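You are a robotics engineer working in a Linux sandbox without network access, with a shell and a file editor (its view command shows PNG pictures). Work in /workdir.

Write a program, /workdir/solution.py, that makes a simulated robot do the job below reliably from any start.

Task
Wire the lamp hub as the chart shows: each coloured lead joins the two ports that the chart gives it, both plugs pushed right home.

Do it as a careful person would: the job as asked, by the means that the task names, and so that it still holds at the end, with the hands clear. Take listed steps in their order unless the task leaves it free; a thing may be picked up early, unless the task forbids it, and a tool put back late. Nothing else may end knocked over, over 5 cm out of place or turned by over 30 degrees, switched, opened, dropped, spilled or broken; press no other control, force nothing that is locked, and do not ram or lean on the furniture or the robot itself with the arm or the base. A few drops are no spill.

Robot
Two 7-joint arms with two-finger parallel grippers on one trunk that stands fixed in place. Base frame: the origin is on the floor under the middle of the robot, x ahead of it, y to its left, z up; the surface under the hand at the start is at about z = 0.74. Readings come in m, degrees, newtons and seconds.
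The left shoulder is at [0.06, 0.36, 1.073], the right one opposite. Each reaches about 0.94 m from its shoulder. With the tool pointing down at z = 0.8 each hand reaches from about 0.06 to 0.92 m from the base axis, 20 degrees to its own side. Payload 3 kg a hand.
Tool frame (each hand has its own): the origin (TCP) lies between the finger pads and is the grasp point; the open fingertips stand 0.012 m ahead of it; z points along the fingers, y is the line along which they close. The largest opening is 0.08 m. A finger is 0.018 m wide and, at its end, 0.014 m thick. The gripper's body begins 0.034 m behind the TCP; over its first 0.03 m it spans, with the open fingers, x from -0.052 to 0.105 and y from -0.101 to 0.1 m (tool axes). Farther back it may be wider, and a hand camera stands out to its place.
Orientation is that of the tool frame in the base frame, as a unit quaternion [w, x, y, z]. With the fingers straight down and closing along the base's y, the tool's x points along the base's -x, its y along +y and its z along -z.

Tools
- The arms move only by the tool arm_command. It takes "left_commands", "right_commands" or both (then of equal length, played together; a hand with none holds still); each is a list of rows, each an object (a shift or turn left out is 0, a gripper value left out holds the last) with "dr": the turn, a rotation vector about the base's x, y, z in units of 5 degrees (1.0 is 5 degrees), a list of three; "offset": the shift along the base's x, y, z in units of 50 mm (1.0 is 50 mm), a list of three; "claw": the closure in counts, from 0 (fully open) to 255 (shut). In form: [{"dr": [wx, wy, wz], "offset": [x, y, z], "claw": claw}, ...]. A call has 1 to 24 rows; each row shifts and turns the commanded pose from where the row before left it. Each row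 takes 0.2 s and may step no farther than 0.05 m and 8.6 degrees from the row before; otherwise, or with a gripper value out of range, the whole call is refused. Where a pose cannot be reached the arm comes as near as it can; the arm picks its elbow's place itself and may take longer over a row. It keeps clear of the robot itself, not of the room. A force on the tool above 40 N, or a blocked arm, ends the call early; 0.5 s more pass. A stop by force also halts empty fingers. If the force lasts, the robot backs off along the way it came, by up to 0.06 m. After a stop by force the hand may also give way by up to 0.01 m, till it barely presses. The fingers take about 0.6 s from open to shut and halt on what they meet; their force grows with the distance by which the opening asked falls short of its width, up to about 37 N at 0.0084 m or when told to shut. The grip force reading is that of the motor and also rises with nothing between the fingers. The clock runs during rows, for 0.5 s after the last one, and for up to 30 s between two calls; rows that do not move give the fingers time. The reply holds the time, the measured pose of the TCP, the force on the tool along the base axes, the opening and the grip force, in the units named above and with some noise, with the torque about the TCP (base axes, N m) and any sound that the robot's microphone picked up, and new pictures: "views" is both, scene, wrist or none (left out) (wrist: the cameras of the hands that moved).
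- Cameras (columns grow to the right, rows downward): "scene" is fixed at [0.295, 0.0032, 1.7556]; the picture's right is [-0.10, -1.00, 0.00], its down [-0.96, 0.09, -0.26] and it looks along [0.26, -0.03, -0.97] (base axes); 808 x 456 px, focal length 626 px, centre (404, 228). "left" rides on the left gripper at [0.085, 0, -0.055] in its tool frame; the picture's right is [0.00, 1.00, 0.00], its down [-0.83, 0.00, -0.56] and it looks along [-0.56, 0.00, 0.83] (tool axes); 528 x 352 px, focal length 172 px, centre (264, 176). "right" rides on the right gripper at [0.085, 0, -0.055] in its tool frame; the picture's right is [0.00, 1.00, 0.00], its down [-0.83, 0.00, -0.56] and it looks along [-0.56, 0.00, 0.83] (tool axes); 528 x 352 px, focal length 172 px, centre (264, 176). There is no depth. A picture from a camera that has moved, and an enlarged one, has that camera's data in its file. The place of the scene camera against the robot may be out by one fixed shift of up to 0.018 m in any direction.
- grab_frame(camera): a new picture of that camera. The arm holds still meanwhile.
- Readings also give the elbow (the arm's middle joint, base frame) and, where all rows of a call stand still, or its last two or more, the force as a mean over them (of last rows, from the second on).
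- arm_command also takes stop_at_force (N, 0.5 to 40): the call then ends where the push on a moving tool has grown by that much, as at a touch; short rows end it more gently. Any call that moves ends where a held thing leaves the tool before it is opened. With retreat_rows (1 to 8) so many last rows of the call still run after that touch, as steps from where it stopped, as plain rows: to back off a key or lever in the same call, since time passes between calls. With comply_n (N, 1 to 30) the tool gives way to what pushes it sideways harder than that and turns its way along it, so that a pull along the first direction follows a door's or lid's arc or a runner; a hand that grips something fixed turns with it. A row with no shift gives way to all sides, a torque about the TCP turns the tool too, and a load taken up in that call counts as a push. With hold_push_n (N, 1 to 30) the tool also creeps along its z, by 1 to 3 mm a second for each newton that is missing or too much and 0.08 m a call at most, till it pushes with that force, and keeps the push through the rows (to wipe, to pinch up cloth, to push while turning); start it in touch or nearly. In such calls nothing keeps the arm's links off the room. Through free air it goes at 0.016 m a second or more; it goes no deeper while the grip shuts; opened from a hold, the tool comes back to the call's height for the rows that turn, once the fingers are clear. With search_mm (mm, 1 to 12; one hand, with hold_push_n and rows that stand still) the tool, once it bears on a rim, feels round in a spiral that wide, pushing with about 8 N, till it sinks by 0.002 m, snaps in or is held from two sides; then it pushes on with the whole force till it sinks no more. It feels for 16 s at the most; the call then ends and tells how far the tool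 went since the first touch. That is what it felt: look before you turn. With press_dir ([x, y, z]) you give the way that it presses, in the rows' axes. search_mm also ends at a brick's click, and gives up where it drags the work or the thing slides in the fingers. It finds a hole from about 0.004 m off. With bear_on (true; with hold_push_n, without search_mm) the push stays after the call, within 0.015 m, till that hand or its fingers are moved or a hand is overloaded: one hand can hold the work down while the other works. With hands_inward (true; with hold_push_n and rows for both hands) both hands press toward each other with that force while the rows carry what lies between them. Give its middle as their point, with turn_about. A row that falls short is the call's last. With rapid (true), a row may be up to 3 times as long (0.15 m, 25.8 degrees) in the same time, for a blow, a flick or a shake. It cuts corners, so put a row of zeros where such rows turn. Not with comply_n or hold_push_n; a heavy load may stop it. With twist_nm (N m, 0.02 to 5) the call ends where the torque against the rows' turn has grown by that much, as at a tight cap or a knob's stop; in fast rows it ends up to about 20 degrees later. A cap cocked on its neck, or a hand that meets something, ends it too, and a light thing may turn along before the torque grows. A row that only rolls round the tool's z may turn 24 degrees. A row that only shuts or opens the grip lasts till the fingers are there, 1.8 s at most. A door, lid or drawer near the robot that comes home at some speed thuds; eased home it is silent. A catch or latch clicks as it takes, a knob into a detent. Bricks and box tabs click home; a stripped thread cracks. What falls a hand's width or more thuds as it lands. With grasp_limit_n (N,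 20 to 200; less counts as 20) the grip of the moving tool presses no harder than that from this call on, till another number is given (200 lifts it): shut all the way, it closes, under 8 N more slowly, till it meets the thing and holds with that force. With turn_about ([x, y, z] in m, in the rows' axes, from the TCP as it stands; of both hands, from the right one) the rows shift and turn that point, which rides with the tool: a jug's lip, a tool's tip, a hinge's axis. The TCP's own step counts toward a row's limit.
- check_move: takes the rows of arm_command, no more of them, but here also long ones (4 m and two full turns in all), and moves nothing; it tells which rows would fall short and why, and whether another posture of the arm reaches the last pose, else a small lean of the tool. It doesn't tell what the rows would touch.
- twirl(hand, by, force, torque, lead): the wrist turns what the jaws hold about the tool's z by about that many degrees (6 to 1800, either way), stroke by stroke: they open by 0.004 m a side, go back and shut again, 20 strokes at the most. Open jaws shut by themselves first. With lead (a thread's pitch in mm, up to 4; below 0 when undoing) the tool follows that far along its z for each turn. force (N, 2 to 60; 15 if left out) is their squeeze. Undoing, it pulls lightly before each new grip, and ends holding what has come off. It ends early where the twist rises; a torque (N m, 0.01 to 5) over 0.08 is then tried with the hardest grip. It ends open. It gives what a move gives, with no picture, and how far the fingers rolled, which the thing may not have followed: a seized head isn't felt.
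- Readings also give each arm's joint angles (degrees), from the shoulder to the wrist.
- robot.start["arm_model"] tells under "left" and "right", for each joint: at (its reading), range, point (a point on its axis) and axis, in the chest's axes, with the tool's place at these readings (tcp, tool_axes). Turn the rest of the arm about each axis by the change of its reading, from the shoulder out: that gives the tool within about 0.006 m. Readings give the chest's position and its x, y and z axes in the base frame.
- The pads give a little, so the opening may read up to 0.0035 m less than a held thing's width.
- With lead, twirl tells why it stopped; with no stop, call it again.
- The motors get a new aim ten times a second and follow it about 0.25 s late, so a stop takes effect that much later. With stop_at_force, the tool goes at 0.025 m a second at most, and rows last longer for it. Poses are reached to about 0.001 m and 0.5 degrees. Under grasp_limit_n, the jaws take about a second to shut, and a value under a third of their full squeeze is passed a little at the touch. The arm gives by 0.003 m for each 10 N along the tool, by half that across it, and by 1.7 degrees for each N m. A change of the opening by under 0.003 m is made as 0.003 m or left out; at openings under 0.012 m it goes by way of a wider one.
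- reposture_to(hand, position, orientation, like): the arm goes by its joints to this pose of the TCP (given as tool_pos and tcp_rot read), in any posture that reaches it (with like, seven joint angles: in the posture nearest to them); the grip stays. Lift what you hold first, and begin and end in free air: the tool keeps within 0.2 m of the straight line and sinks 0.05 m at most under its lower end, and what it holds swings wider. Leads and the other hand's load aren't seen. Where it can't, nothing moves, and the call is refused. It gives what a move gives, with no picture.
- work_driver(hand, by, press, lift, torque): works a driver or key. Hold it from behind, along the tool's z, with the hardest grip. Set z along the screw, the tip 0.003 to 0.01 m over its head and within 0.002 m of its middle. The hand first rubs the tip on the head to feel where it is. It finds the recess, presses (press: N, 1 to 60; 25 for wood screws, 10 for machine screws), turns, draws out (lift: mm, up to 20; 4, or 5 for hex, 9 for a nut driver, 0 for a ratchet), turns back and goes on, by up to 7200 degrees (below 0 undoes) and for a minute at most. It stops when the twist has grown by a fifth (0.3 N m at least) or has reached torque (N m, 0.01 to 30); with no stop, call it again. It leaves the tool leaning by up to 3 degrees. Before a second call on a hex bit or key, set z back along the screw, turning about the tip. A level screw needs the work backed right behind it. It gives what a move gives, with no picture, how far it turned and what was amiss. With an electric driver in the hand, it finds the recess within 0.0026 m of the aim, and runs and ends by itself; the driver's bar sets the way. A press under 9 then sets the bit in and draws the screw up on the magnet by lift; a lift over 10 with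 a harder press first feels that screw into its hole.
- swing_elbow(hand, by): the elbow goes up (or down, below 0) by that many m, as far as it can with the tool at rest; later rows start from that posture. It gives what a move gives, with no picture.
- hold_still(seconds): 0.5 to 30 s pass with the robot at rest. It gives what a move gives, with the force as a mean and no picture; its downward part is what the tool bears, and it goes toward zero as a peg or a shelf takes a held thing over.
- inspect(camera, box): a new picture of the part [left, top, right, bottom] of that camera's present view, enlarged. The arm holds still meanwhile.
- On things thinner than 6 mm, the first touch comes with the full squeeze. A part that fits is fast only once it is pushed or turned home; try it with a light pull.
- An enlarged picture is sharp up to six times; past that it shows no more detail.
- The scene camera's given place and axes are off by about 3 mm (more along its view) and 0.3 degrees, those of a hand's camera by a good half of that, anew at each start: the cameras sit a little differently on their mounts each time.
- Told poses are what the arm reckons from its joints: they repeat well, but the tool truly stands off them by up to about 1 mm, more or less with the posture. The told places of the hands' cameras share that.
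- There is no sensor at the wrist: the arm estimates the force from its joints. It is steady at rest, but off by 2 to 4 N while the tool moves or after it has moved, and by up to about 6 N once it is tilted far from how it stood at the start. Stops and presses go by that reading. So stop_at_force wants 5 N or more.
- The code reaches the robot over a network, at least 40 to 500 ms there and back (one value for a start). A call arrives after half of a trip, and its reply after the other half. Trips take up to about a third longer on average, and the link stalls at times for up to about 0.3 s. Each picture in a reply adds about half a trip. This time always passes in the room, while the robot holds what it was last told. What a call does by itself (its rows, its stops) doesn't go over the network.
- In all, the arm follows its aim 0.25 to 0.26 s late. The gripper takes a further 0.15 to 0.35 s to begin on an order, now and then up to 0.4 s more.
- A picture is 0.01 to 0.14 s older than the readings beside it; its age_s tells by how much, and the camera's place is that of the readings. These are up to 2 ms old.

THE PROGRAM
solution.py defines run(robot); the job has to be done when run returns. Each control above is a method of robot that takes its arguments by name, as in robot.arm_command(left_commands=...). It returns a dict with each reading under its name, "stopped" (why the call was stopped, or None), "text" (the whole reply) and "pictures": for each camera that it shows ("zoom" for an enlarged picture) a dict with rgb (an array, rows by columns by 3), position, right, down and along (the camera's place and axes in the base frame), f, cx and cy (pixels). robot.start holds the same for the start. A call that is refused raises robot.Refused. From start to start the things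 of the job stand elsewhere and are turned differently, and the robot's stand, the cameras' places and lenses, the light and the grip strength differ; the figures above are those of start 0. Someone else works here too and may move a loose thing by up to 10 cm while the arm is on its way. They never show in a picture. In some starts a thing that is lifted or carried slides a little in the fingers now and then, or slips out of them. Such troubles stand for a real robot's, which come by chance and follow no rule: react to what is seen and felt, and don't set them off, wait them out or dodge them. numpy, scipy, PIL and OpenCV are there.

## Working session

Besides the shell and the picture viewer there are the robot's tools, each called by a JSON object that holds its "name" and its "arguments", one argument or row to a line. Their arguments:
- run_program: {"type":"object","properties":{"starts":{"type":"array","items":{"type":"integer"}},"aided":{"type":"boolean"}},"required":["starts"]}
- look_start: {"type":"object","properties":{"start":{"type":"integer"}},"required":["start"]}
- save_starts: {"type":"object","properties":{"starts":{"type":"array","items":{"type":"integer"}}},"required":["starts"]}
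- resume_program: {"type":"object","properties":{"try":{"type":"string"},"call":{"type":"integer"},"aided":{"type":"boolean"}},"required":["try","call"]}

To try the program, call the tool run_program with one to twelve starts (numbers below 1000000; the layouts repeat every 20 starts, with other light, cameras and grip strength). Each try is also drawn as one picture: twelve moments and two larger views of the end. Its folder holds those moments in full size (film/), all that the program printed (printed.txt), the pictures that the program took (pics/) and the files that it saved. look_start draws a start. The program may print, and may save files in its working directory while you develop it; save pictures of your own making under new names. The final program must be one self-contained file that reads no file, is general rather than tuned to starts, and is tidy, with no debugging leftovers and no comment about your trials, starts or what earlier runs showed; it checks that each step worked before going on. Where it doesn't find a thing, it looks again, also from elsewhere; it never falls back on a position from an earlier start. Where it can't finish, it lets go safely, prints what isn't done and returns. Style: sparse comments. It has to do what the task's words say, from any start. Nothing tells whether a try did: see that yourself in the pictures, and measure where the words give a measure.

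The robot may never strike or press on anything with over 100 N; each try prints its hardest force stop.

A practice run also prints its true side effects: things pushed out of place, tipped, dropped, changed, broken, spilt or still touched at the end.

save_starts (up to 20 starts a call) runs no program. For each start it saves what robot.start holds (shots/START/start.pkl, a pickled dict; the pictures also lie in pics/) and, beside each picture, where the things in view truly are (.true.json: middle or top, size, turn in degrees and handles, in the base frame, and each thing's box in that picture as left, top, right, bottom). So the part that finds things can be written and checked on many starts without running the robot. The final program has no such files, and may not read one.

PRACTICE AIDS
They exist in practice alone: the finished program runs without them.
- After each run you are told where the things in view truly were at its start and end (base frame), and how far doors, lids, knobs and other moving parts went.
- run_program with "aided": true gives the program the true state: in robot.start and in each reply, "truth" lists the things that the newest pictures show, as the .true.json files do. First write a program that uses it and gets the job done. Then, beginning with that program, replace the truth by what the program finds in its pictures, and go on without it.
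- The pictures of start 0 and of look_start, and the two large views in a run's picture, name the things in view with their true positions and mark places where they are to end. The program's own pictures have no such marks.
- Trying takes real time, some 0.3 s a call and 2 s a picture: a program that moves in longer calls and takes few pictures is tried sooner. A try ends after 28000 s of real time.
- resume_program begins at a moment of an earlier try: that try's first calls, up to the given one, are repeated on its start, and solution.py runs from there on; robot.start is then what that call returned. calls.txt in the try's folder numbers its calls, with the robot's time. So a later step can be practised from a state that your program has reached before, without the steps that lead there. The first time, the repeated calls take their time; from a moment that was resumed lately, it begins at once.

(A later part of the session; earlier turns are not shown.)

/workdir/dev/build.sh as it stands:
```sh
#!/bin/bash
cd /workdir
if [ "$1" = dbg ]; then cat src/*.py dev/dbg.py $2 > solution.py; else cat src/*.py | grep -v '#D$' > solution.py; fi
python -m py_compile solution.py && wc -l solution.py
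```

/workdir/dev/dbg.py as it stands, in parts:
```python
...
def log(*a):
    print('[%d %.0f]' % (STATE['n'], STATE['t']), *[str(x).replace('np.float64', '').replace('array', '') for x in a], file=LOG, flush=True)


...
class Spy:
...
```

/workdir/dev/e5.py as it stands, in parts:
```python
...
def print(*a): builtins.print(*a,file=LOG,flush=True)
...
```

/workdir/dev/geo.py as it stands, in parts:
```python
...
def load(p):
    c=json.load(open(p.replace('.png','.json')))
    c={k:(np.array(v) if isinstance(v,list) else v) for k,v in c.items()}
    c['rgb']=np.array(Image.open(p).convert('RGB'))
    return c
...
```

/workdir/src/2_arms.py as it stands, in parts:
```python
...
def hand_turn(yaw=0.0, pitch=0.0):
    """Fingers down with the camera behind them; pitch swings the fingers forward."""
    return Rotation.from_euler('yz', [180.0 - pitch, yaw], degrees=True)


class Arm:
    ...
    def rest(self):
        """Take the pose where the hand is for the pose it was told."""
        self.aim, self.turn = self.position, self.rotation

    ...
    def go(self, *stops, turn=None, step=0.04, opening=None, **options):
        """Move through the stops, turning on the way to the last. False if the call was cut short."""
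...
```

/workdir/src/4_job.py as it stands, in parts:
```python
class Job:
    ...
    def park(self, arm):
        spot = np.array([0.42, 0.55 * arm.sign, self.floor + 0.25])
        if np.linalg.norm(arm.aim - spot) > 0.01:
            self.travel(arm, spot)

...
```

View /workdir/v/a.png

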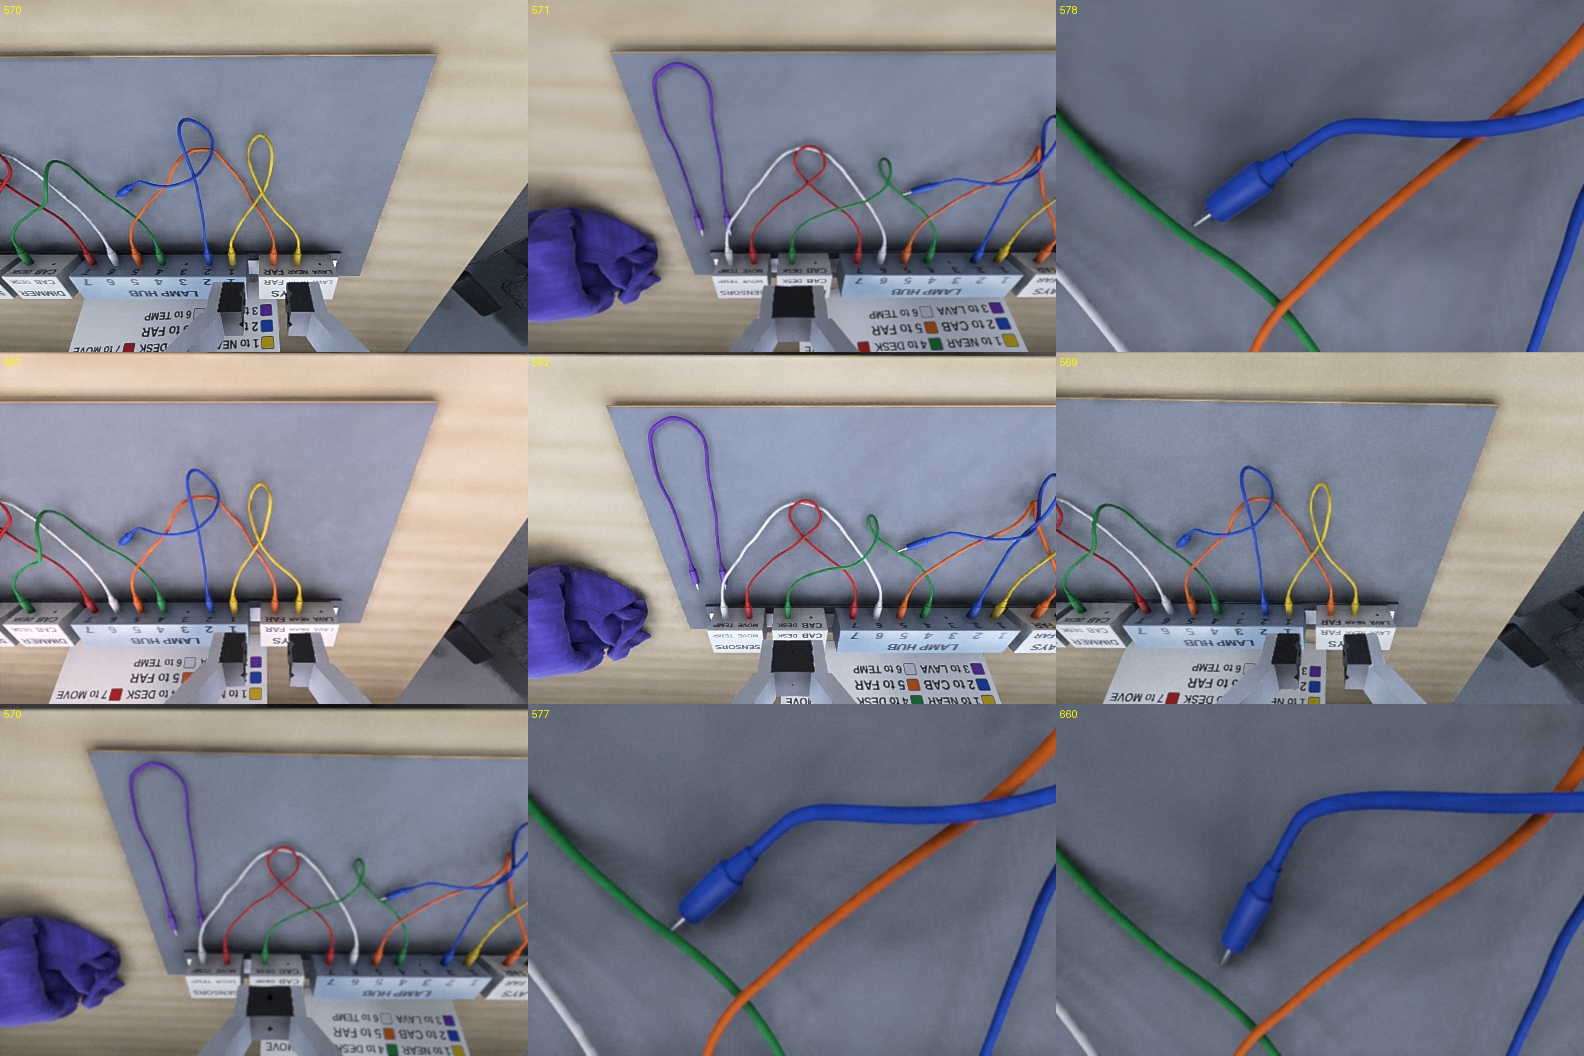

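```bash
cd /workdir && python - <<'E'
import pickle,numpy as np
s=pickle.load(open('shots/0/start.pkl','rb'))
m=s['arm_model']
for side in ('left','right'):
    print(side,{k:v for k,v in m[side].items() if k!='joints'})
    for j in m[side]['joints']: print('  ',j)
E
grep -h 'out of reach' runs/010_*/log.txt | sed -E 's/.*> (left|right).* at (\[[^]]*\]).*\(row [0-9]+: ([^;(]*).*short by ([^)]*)\).*/\1 \2 \3 \4/' | sort | awk 'NR%2==0' | head -50
```

```text
left {'at': [11.51, 6.91, 5.49, 105.84, -0.73, 67.31, 17.25], 'range': [[-164.0, 164.0], [-99.0, 99.0], [-164.0, 164.0], [6.0, 174.0], [-164.0, 164.0], [-33.0, 179.0], [-209.0, 119.0]], 'point': [[0.06, 0.36, 0.0], [0.06, 0.36, 0.0], [0.0973, 0.3524, 0.3137], [0.1756, 0.3284, 0.3038], [0.5446, 0.215, 0.2316], [0.5446, 0.215, 0.2316], [0.6286, 0.189, 0.1246]], 'axis': [[0.0, 0.0, -1.0], [0.1995, 0.9799, 0.0], [-0.118, 0.024, -0.9927], [0.2916, 0.9565, -0.0115], [-0.881, 0.2733, 0.3862], [0.2963, 0.9551, 0.0002], [0.0004, -0.0004, 1.0]], 'slides': [False, False, False, False, False, False, False], 'tcp': [0.6286, 0.189, 0.0246], 'tool_axes': [[-1.0, -0.0003, 0.0004], [-0.0003, 1.0, 0.0004], [-0.0004, 0.0004, -1.0]]}
right [ 0.5638 -0.021   0.8455] joint 1, 7 at its end  0.004 m and 3.0 degrees
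right [ 0.5647 -0.0208  0.8454] joint 1, 7 at its end  0.004 m and 4.0 degrees
right [ 0.5723 -0.0168  0.846 ] joint 1, 7 at its end  0.007 m and 6.0 degrees
right [0.5038 0.0343 0.8472] joint 1, 7 at its end  0.009 m and 6.0 degrees
right [0.5133 0.0147 0.8458] joint 1, 7 at its end  0.008 m and 6.0 degrees
right [0.5137 0.016  0.8462] joint 1, 7 at its end  0.009 m and 7.0 degrees
right [0.5305 0.088  0.8911] joint 1 at its end  0.033 m and 0.0 degrees
right [0.5539 0.0056 0.8467] joint 1, 7 at its end  0.003 m and 2.0 degrees
right [0.5554 0.0068 0.8461] joint 1, 7 at its end  0.004 m and 3.0 degrees
right [0.5787 0.0687 0.8739] joint 1 at its end  0.027 m and 0.0 degrees
right [0.5959 0.0616 0.8822] joint 1 at its end  0.028 m and 0.0 degrees
right [0.5978 0.061  0.8832] joint 1 at its end  0.03 m and 0.0 degrees
right [0.6068 0.0568 0.8697] joint 1 at its end  0.033 m and 0.0 degrees
right [0.6146 0.0505 0.8839] joint 1 at its end  0.034 m and 0.0 degreesTraceback (most recent call last):
  File "<stdin>", line 6, in <module>
KeyError: 'joints'
```

```bash
cd /workdir && cat > dev/x1.py <<'E'


def run(robot):
    job = Job(Spy(robot))
    R, L = job.arms[1], job.arms[0]
    def q(tag, arm=R):
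        log('Q', tag, np.round(arm.reply[arm.side + '_joint angles']).astype(int).tolist(), 'elbow', np.round(arm.reply[arm.side + '_elbow'], 2))
    like = robot.start['right_joint angles']
    job.park(L)
    for rep in range(6):
        for tag, p, t in (('park', (0.42, -0.55, 1.0), hand_turn()), ('over', (0.5, -0.15, 1.0), hand_turn()), ('study', (0.6, 0.06, 0.85), hand_turn()),
                       ('grasp', (0.58, 0.02, 0.85), hand_turn(-60)), ('port', (0.68, -0.15, 0.85), hand_turn()), ('over', (0.5, -0.15, 1.0), hand_turn()),
                       ('park', (0.42, -0.55, 1.0), hand_turn()), ('hold', (0.74, -0.1, 0.87), hand_turn(0, 20)), ('over', (0.5, -0.15, 1.0), hand_turn())):
            R.go(np.array(p), turn=t)
            if tag in ('park', 'study') or rep == 0: q(tag)
    t0 = R.reply['time']
    R.reply = robot.reposture_to(hand='right', position=R.reply['right_tool_pos'], orientation=R.reply['right_tcp_rot'], like=like)
    q('reposture %.1f' % (R.reply['time'] - t0)); log(R.reply['text'][:600]); R.rest()
    R.go(np.array([0.6, 0.06, 0.85])); q('study')
E
dev/build.sh dbg dev/x1.py
```

```text
1331 solution.py
```

{"name": "run_program", "arguments": {
  "starts": [11]
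}}

```text
start 11: the program ran to its end; ended at 170 s after 57 calls; force stops 0; side effects: none; picture: runs/011_start11/film.png
truly, at the start (base frame, m): yellow lead middle [0.54, -0.062, 0.752]; yellow jack plug middle [0.666, -0.038, 0.755], turned -90.0 degrees; yellow jack plug middle [0.666, -0.086, 0.755], turned -90.0 degrees; blue lead middle [0.539, 0.378, 0.752]; blue jack plug middle [0.665, 0.402, 0.755], turned -90.0 degrees; blue jack plug middle [0.665, 0.354, 0.755], turned -90.0 degrees; purple lead middle [0.541, -0.282, 0.752]; purple jack plug middle [0.667, -0.258, 0.755], turned -90.0 degrees; purple jack plug middle [0.667, -0.306, 0.755], turned -90.0 degrees; green lead middle [0.54, 0.158, 0.752]; green jack plug middle [0.665, 0.182, 0.755], turned -90.0 degrees; green jack plug middle [0.666, 0.134, 0.755], turned -90.0 degrees; orange lead middle [0.539, 0.268, 0.752]; orange jack plug middle [0.665, 0.292, 0.755], turned -90.0 degrees; orange jack plug middle [0.665, 0.244, 0.755], turned -90.0 degrees; white lead middle [0.541, -0.172, 0.752]
truly, at the end (base frame, m): yellow lead middle [0.54, -0.062, 0.752]; yellow jack plug middle [0.666, -0.038, 0.755], turned -90.0 degrees; yellow jack plug middle [0.666, -0.086, 0.755], turned -90.0 degrees; blue lead middle [0.539, 0.378, 0.752]; blue jack plug middle [0.665, 0.402, 0.755], turned -90.0 degrees; blue jack plug middle [0.665, 0.354, 0.755], turned -90.0 degrees; purple lead middle [0.541, -0.282, 0.752]; purple jack plug middle [0.667, -0.258, 0.755], turned -90.0 degrees; purple jack plug middle [0.667, -0.306, 0.755], turned -90.0 degrees; green lead middle [0.54, 0.158, 0.752]; green jack plug middle [0.665, 0.182, 0.755], turned -90.0 degrees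; green jack plug middle [0.666, 0.134, 0.755], turned -90.0 degrees; orange lead middle [0.539, 0.268, 0.752]; orange jack plug middle [0.665, 0.292, 0.755], turned -90.0 degrees; orange jack plug middle [0.665, 0.244, 0.755], turned -90.0 degrees; white lead middle [0.541, -0.172, 0.752]
```

```bash
cd /workdir && grep -v '   >' runs/011_start11/log.txt | cut -c1-200; grep -c 'out of reach' runs/011_start11/log.txt
```

```text
[2 6] Q park [-9, -20, -18, 150, -8, 49, -22] elbow [ 0.02 -0.38  1.4 ]
[3 9] Q over [12, -5, 13, 136, 2, 49, 24] elbow [ 0.11 -0.33  1.4 ]
[4 12] Q study [26, 40, 14, 95, -12, 47, 45] elbow [ 0.29 -0.23  1.26]
[5 14] Q grasp [34, 33, 2, 106, -2, 41, 97] elbow [ 0.26 -0.22  1.29]
[6 17] Q port [9, 35, 10, 103, -8, 43, 24] elbow [ 0.3  -0.31  1.28]
[7 19] Q over [10, -5, 16, 135, 2, 50, 24] elbow [ 0.11 -0.33  1.4 ]
[8 22] Q park [-12, -20, -16, 150, -7, 49, -22] elbow [ 0.02 -0.38  1.4 ]
[9 26] Q hold [23, 39, -2, 99, -15, 24, 34] elbow [ 0.3  -0.26  1.27]
[10 29] Q over [20, -5, 6, 136, 1, 49, 25] elbow [ 0.11 -0.33  1.39]
[11 32] Q park [-4, -21, -24, 150, -11, 50, -20] elbow [ 0.02 -0.39  1.4 ]
[13 38] Q study [31, 39, 8, 95, -7, 46, 42] elbow [ 0.28 -0.21  1.27]
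[17 49] Q park [-6, -20, -22, 150, -10, 49, -20] elbow [ 0.02 -0.39  1.4 ]
[20 59] Q park [3, -22, -30, 150, -14, 50, -17] elbow [ 0.01 -0.4   1.39]
[22 66] Q study [36, 39, 2, 95, -2, 46, 39] elbow [ 0.27 -0.2   1.27]
[26 77] Q park [0, -22, -28, 150, -13, 50, -18] elbow [ 0.01 -0.4   1.39]
[29 86] Q park [10, -24, -38, 150, -19, 51, -14] elbow [ 0.   -0.42  1.39]
[31 92] Q study [41, 39, -4, 95, 3, 46, 36] elbow [ 0.26 -0.19  1.27]
[35 103] Q park [8, -24, -36, 150, -18, 51, -14] elbow [ 0.   -0.42  1.39]
[38 113] Q park [19, -27, -47, 150, -25, 53, -8] elbow [-0.01 -0.45  1.38]
[40 119] Q study [48, 40, -11, 95, 10, 47, 32] elbow [ 0.25 -0.18  1.26]
[44 130] Q park [16, -26, -44, 150, -22, 53, -10] elbow [-0.01 -0.44  1.38]
[47 140] Q park [28, -33, -55, 149, -32, 56, -3] elbow [-0.03 -0.48  1.36]
[49 147] Q study [55, 41, -20, 95, 18, 48, 28] elbow [ 0.24 -0.16  1.26]
[53 158] Q park [26, -32, -54, 149, -31, 56, -4] elbow [-0.02 -0.48  1.37]
[55 165] Q reposture 3.2 [26, -5, 0, 136, 0, 50, 25] elbow [ 0.11 -0.34  1.4 ]
[55 165] time: 167.9
left_tool_pos: [0.4197, 0.5496, 1.0005]
left_tcp_rot: [0.0, 0.0, 1.0, 0.0]
left_contact_force: [0.3, -0.1, 0.0]
left_ft_torque: [-0.02, -0.04, -0.12]
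left_width: 0.0799
left_finger_force: 0.2
left_joint angles: [-11.7, -19.6, -16.3, 150.1, -7.2, 49.1, -22.3]
left_elbow: [0.0239, 0.3759, 1.397]
right_tool_pos: [0.496, -0.1496, 1.0]
right_tcp_rot: [-0.003, -0.001, 1.0, 0.001]
right_contact_force: [1.3, 2.1, -2.5]
right_ft_torque: [-0.31, -0.08, 0.09]
right_width: 0.0799
right_finger_force: 0.2
right_joint angles: [25.5, -5.4, 0.2, 136.2, 0.3, 49.5, 25.4]
right_elbow: [0.1072, -0.3369
[56 170] Q study [34, 40, 4, 94, -3, 46, 40] elbow [ 0.28 -0.21  1.26]
0
```

```bash
cd /workdir && cat > dev/miss.py <<'E'
import sys,re,glob,pickle,numpy as np
from scipy.spatial.transform import Rotation
np.set_printoptions(precision=1,suppress=True,linewidth=200)
def vec(s): return np.array([float(v) for v in s.split()])
for R in sorted(glob.glob('/workdir/runs/'+sys.argv[1])):
    L=open(R+'/log.txt').read().split('\n'); states=sorted(glob.glob(R+'/k*_state.pkl')); out={}
    for i,l in enumerate(L):
        m=re.match(r'\[(\d+) \d+\] MOVE (\w+) .* (left|right) port (\d+)',l)
        if m: n,col,side,port=int(m[1]),m[2],m[3],int(m[4]); st=pickle.load(open(R+'/k%04d_state.pkl'%n,'rb')); P=st['ports'][side=='right'][port]
        m=re.match(r'\[(\d+) \d+\] in hand \[(.*?)\] share ([\d.]+) (SLID)?',l)
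        if m:
            d=pickle.load(open(R+'/k%04d_held.pkl'%int(m[1]),'rb')); ch=vec(m[2]); e=d['expected'].copy()
            fit=e+ch*[1e-3,1e-3,1e-3,1,1]
            if m[4]: e=fit
            else: e[1]=fit[1]
            y,p=np.radians(e[3:]); tip=e[:3]+0.0278*np.array([np.cos(y)*np.cos(p),np.sin(y)*np.cos(p),np.sin(p)])-d['position']
            y,p=np.radians(fit[3:]); tip2=fit[:3]+0.0278*np.array([np.cos(y)*np.cos(p),np.sin(y)*np.cos(p),np.sin(p)])-d['position']
        m=re.match(r'\[(\d+) \d+\] entered gap ([-\d.]+)',l)
        if m:
            a=vec(re.search(r'at \[(.*?)\]',L[i-1])[1]); b=vec(re.search(r'at \[(.*?)\]',L[i-2])[1])
            off=(a+tip-P)*1e3; off2=(a+tip2-P)*1e3
            out.setdefault(side,[]).append('%s%d(%.1f,%.1f|%.1f)'%('MISS' if float(m[2])>9.9 else '',port,off[1],off[2],off2[2]))
    for k,v in out.items(): print(R[-3:],k[0],*v)
E
python dev/miss.py '010_*'
```

```text
104 l 3(0.4,0.3|-0.1) MISS1(0.6,-0.7|-0.6) 1(0.4,-0.3|0.1) 8(0.4,0.4|0.3) 7(0.1,-0.7|0.1) 2(0.5,-0.4|-0.2) 4(0.0,-0.3|0.0) MISS5(0.3,0.3|0.2) 5(0.5,0.1|0.1) 0(0.8,-1.6|-0.3)
104 r 13(0.6,-0.4|-0.6) 9(1.0,-0.5|-0.8) 12(0.7,-1.5|-1.1) MISS6(0.1,-0.2|-0.3) 6(0.2,0.2|-0.2) 11(0.6,-1.2|-0.7) 10(1.3,-1.0|-0.5)
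105 l MISS3(0.6,-1.0|-0.6) 3(0.7,-0.3|0.5) MISS1(-0.1,0.6|-0.0) MISS1(0.3,0.2|-0.1) 8(0.7,-0.8|-1.0) MISS7(0.4,-0.5|-0.4) 7(0.5,-0.8|-0.6) 2(0.0,1.8|1.8) 4(0.5,-0.3|-0.3) 5(0.3,0.1|-0.5) MISS0(-0.4,-2.1|-2.1) MISS0(-0.2,-0.1|-0.2)
105 r 13(-0.0,-1.3|0.4) 9(-0.4,-1.4|-0.2) 12(-0.3,0.1|0.7) MISS6(-0.5,-0.3|0.0) 6(-0.3,-1.0|-0.8) MISS11(-0.7,-0.3|-0.9) MISS11(-0.4,0.4|0.4) 10(-0.6,-1.9|-0.3)
106 l 3(0.3,-1.4|-0.4) 1(0.5,0.2|-0.1) 8(0.2,-0.6|0.1) 6(0.5,-0.5|-0.3) 7(-0.1,-0.4|-0.5) MISS2(-0.1,-0.5|-1.6) 2(0.0,0.9|0.1) 4(0.2,-0.7|-0.1) 5(0.6,-0.2|-0.9) 0(0.5,1.6|1.6)
106 r 13(0.7,-0.9|-0.1) 9(0.2,-1.2|-0.2) 12(0.1,-0.3|-0.3) 11(0.2,0.2|-0.7) 10(0.5,-0.2|0.9)
107 l 3(-0.5,0.2|0.4) 1(-0.3,0.0|-0.1) 7(-0.7,0.0|-0.7) 2(-0.6,0.2|-0.6) 4(0.5,-0.4|-1.2) 5(-0.3,-0.3|-0.5) 0(0.3,1.0|1.0)
107 r 13(0.3,-0.4|-0.3) 8(0.1,-0.5|-0.1) 9(0.1,-0.4|-0.5) 12(-0.4,-0.8|-0.7) MISS6(-0.6,-0.8|-1.0) MISS6(-0.4,-0.6|-0.3) 11(-0.6,-0.7|-0.4) 10(0.2,-0.9|-0.4)
109 l 3(-0.4,-0.1|-0.4) MISS1(0.0,-0.1|-0.9) 1(0.1,-0.1|-0.5) 8(-0.7,-0.7|-0.4) 7(-0.6,0.2|-0.8) 2(-0.1,-0.3|-0.5) 4(0.0,-0.1|-0.4) 5(-0.3,-1.1|-0.7) MISS0(0.5,-0.0|-1.0) 0(0.5,0.1|-0.9)
109 r 13(0.6,-0.0|-0.4) 9(0.7,-0.7|0.0) 12(0.6,0.3|-0.4) 6(0.6,-0.2|0.0) 11(0.5,-3.1|-3.1) 10(0.3,0.6|0.6)
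111 l 3(0.2,-0.7|-0.0) 1(0.1,-0.0|0.4) 6(0.1,-0.3|-0.2) 7(0.1,-0.3|-0.3) MISS2(-0.4,-0.6|-0.6) MISS2(0.1,0.0|0.3) 4(0.2,-0.2|-0.4) 5(0.3,-0.6|0.0) 0(-0.1,2.1|2.1)
111 r 13(0.5,-0.4|-0.1) 8(0.6,-1.0|-0.5) 9(0.0,-0.6|-0.8) MISS12(0.2,0.3|-0.0) 12(0.3,-0.0|-0.2) 11(-0.2,3.2|3.2)
112 l 3(-0.3,0.9|0.9) 1(0.2,-1.1|-0.5) 7(-0.4,0.2|0.1) 2(-0.7,-0.9|-0.4) 4(-0.4,-0.8|-0.5)
112 r 13(0.2,-0.0|-0.1) 8(0.1,-0.9|-0.7) 9(-0.5,0.1|-0.5) 12(0.0,-0.9|-0.2) MISS6(0.3,-0.2|-0.4) 6(-0.7,-1.6|-1.6) 11(-0.6,1.2|1.2) 10(0.1,1.6|1.6)
113 l 3(-0.1,0.1|-0.2) 1(0.0,-1.0|-0.6) 8(0.3,-0.4|-0.1) 7(0.2,-0.4|0.0) 2(0.1,-0.7|-0.1) 4(0.4,-0.3|-0.8) 5(0.4,-0.3|-0.5) MISS0(0.2,-0.0|-0.7) 0(0.8,0.4|-0.3)
113 r 13(0.2,-0.6|0.6) 9(-0.2,0.4|0.4) 12(-0.5,0.1|-0.1) MISS6(-0.2,-0.5|-0.9) 6(-0.6,0.0|-0.1) 11(-0.5,0.3|0.5)
```

```bash
cd /workdir && grep -h 'entered gap' runs/010_*/log.txt | awk '{print int($5)}' | sort -n | uniq -c | tr '\n' ' '; echo; grep -H 'entered gap 1[0-9]\|searched' runs/010_*/log.txt | cut -c15-120; grep -h ' push ' runs/010_start10[47]/log.txt | cut -c1-200
```

```text
      9 3      43 4      30 5      11 6       6 7       4 8       2 10       8 11       7 12       3 13       2 14       1 15 
104/log.txt:[117 230] entered gap 12.2 force [-1.9 -0.9 -0.3] 
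104/log.txt:[343 630] entered gap 10.6 force [-0.4  0.  -1.2] 
104/log.txt:[694 1329] entered gap 11.1 force [-1.2  1.7 -0.9] 
105/log.txt:[73 112] entered gap 11.7 force [ 1.4 -1.3  0.4] 
105/log.txt:[124 188] entered gap 14.1 force [-1.  -0.6 -1.5] 
105/log.txt:[129 193] entered gap 13.4 force [-0.9 -1.4 -1.6] 
105/log.txt:[130 197] searched gap 2.4 force [-1.  -1.8 -3.1] 
105/log.txt:[338 497] entered gap 12.4 force [ 0.6 -0.5 -1.6] 
105/log.txt:[387 579] entered gap 13.0 force [-2.5 -0.9  0. ] 
105/log.txt:[392 584] entered gap 11.5 force [-1.1 -1.2  1.2] 
105/log.txt:[393 592] searched gap 3.1 force [ 1.8  0.2 -1.7] 
105/log.txt:[454 682] entered gap 10.2 force [-1.4 -2.1 -2.4] 
105/log.txt:[791 1222] entered gap 12.7 force [-2.1 -0.6  0.2] 
105/log.txt:[796 1227] entered gap 12.6 force [-1.3 -0.6  0. ] 
105/log.txt:[797 1238] searched gap 2.5 force [ 0.8 -0.5 -3.4] 
106/log.txt:[485 712] entered gap 12.1 force [-0.4  1.2  0.7] 
107/log.txt:[332 608] entered gap 11.9 force [0.2 0.1 0.2] 
107/log.txt:[337 615] entered gap 11.7 force [-0.4 -0.6  0.5] 
107/log.txt:[338 626] searched gap 1.6 force [-2.4 -2.5  0.7] 
109/log.txt:[117 215] entered gap 12.2 force [-1.1 -0.3  1.4] 
109/log.txt:[761 1379] entered gap 11.9 force [-0.7 -0.4  1.6] 
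111/log.txt:[287 447] entered gap 12.3 force [ 1.9 -0.8 -0.4] 
111/log.txt:[507 778] entered gap 15.3 force [ 0.4  1.  -1.2] 
111/log.txt:[512 783] entered gap 14.7 force [-0.2  0.3 -0.8] 
111/log.txt:[513 802] searched gap 1.2 force [-3.2  0.6  0.7] heard: snap
112/log.txt:[362 577] entered gap 11.3 force [-1.1 -0.9 -2. ] 
113/log.txt:[328 500] entered gap 11.6 force [-2.1  1.5 -0.3] 
113/log.txt:[994 1593] entered gap 13.2 force [-0.1  0.  -0.5] 
[82 152] push left 3 5.5/3,2,-0 5.5/7,1,0 5.3/11,2,3 4.7/12,1,2 4.5/13,1,2 3.9/15,1,1 2.9/16,2,1 1.5/16,1,1 0.3/16,2,1 heard: snap w 0.0097
[130 246] push left 1 5.5/3,2,-2 5.5/8,1,2 5.1/11,1,2 4.6/13,-0,1 3.9/15,-0,2 3.7/16,-0,2 2.4/14,-0,-0 0.7/14,0,-0 heard: snap w 0.0097
[173 318] push right 13 3.5/8,-0,-0 3.3/9,-1,0 2.8/12,-0,1 2.1/13,0,2 1.4/16,-2,1 1.3/16,0,1 -0.9/14,-0,-0 -1.8/15,1,-0 heard: snap w 0.0095
[221 402] push left 8 8.5/3,4,1 8.4/6,3,2 8.1/6,1,0 7.0/6,1,0 6.9/7,1,0 6.3/10,2,1 5.6/12,1,1 5.4/13,2,2 4.6/16,0,2 4.1/18,2,2 4.1/19,2,1 2.7/18,0,1 1.5/18,0,1 heard: snap w 0.0097
[267 481] push right 9 5.6/5,1,0 5.5/9,-1,1 5.3/11,-1,2 5.2/13,-0,0 4.7/16,-1,1 4.6/17,-1,2 4.2/18,-1,2 3.5/20,-1,3 2.5/21,-1,1 0.7/19,-1,1 0.5/21,0,1 heard: snap w 0.0097
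[308 565] push right 12 4.1/7,1,-2 3.7/8,1,-2 2.8/12,-1,2 1.4/12,-1,2 0.4/11,-1,1 -0.5/12,-1,1 heard: snap w 0.0097
[362 653] push right 6 5.9/-1,0,2 5.9/1,1,0 5.6/6,-1,0 4.6/6,-2,1 3.8/8,0,1 3.4/10,-2,1 3.0/12,0,2 2.6/15,-3,2 2.1/17,-0,1 1.5/18,-2,1 0.8/19,-0,1 -0.4/18,0,2 -0.9/17,1,-2 -2.9/18,-3,3 heard: snap w 0
[405 738] push right 11 5.7/7,-1,0 5.4/9,-1,0 4.8/12,-1,2 4.7/13,-1,2 4.0/14,-1,1 3.6/16,0,0 1.6/15,2,0 0.2/16,0,1 heard: snap w 0.0097
[471 861] push left 7 7.2/3,2,-3 6.3/5,3,-1 5.3/5,1,-0 4.8/7,2,0 4.1/9,2,1 3.8/9,1,1 3.6/11,1,0 2.9/13,1,1 2.7/14,1,1 0.1/12,0,1 -1.1/12,-0,1 heard: snap w 0.0097
[511 931] push left 2 4.4/10,-0,-0 3.7/12,0,1 2.5/13,1,1 2.3/13,1,1 0.0/13,1,1 heard: snap w 0.0095
[550 1011] push left 4 3.8/9,1,1 2.3/10,1,0 1.8/10,1,-0 0.1/11,-0,0 heard: snap w 0.0095
[615 1150] push right 10 7.1/0,2,-3 7.1/7,-0,-1 6.9/10,-0,1 6.6/13,0,0 6.4/13,0,0 3.7/9,-1,-0 heard: snap w 0.0097
[709 1348] push left 5 7.0/2,1,0 6.8/7,2,2 6.6/7,1,2 5.6/8,1,0 4.8/9,1,-0 4.4/12,2,1 3.9/13,-0,0 3.1/16,0,2 1.8/16,0,2 0.5/16,0,2 heard: snap w 0.0097
[755 1444] push left 0 6.8/2,2,-2 6.2/6,1,-2 5.5/6,0,-1 4.6/8,0,-1 3.8/10,1,2 3.1/13,-0,1 2.8/14,-0,1 2.2/16,-0,2 0.2/15,0,2 -0.5/15,-0,-0 -1.6/15,-0,2 heard: snap w 0.01
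[83 154] push left 3 4.9/4,2,1 4.9/8,2,2 4.9/8,0,0 4.7/11,0,1 4.0/13,1,2 3.3/15,2,3 3.1/16,1,2 1.9/18,0,1 0.3/17,0,2 0.0/17,-1,-1 heard: snap w 0.0096
[131 242] push left 1 8.4/0,1,1 8.4/4,1,3 8.1/6,0,2 6.7/7,0,2 6.2/9,0,3 5.4/12,0,2 5.2/13,0,3 5.0/15,-0,1 4.6/17,0,2 4.4/19,1,2 2.2/17,-0,2 1.5/17,0,0 -0.1/17,-1,-0 heard: snap w 0.0096
[171 314] push right 13 3.9/8,0,0 3.2/8,1,0 1.9/10,-0,1 0.8/10,-0,1 -0.4/10,-0,1 heard: snap w 0.0093
[212 386] push right 8 3.4/6,-0,0 2.9/8,-1,0 2.4/9,-0,0 1.5/11,-2,0 -0.6/8,-1,-1 -1.5/8,0,-1 heard: snap w 0.0096
[253 458] push right 9 3.5/7,-1,-1 2.4/9,-3,-0 1.9/11,-1,0 1.3/13,-2,1 -1.0/10,-1,0 -1.8/10,-0,-0 heard: snap w 0.0093
[297 544] push right 12 3.7/6,0,-1 2.9/10,-1,2 2.4/12,-0,1 2.0/13,-0,1 1.4/17,-1,2 0.8/19,-0,2 0.7/20,-0,3 0.3/22,0,1 -2.9/17,-0,-1 heard: snap w 0.0096
[347 636] push right 6 1.6/7,-2,2 1.5/9,-1,1 1.4/11,-1,2 1.4/15,-3,3 1.3/16,-2,2 1.3/18,-2,3 0.6/19,-0,1 0.1/21,0,1 -1.6/20,-0,0 heard: snap w 0.0093
[391 727] push right 11 4.9/5,-2,0 4.8/7,-1,1 4.6/11,-2,2 4.2/13,-2,2 3.6/15,-1,3 3.2/17,0,2 3.0/18,0,2 0.8/16,0,-0 -0.2/16,0,-1 heard: snap w 0.0096
[452 842] push left 7 4.3/8,2,1 3.8/9,0,1 2.8/11,1,1 2.3/12,0,2 1.3/11,0,-0 -0.8/11,1,1 heard: snap w 0.0093
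[492 910] push left 2 3.3/7,-1,4 2.7/8,-0,4 2.4/9,-0,2 0.3/8,1,1 -0.8/7,1,-1 heard: snap w 0.0093
[537 994] push left 4 4.5/1,2,-0 4.5/6,3,0 3.9/9,3,3 3.7/10,2,2 2.8/12,1,3 2.6/14,2,1 2.1/16,1,2 1.9/17,1,2 0.3/16,0,-1 -1.2/16,0,-1 heard: snap w 0.0093
[783 1459] push right 10 4.0/8,-0,-0 3.5/11,-0,0 2.9/13,-2,1 2.4/15,-2,-1 1.8/17,-2,1 1.6/19,-1,-0 -1.6/14,1,0 heard: snap w 0.0099
[938 1768] push left 5 5.7/6,2,1 5.6/7,1,2 3.6/6,1,1 3.1/6,-0,-1 2.3/8,1,2 2.1/10,-0,1 1.7/12,0,2 0.9/16,1,3 0.8/16,1,2 -0.0/18,1,2 -0.2/19,1,0 -2.9/16,-1,-0 heard: snap w 0.0096
[984 1858] push left 0 4.4/3,-1,0 4.1/9,-0,2 4.0/10,-0,3 3.4/11,1,3 2.7/14,-0,2 2.5/15,0,3 2.1/17,-0,2 1.5/19,1,3 1.3/20,0,1 -1.1/17,0,-1 -2.3/16,1,-0 heard: snap w 0.0096
```

```bash
cd /workdir; wc -l src/*.py; cat dev/build.sh
```

```text
  419 src/1_vision.py
  175 src/2_arms.py
  150 src/3_plan.py
  511 src/4_job.py
 1255 total
#!/bin/bash
cd /workdir
if [ "$1" = dbg ]; then cat src/*.py dev/dbg.py $2 > solution.py; else cat src/*.py | grep -v '#D$' > solution.py; fi
python -m py_compile solution.py && wc -l solution.py
```

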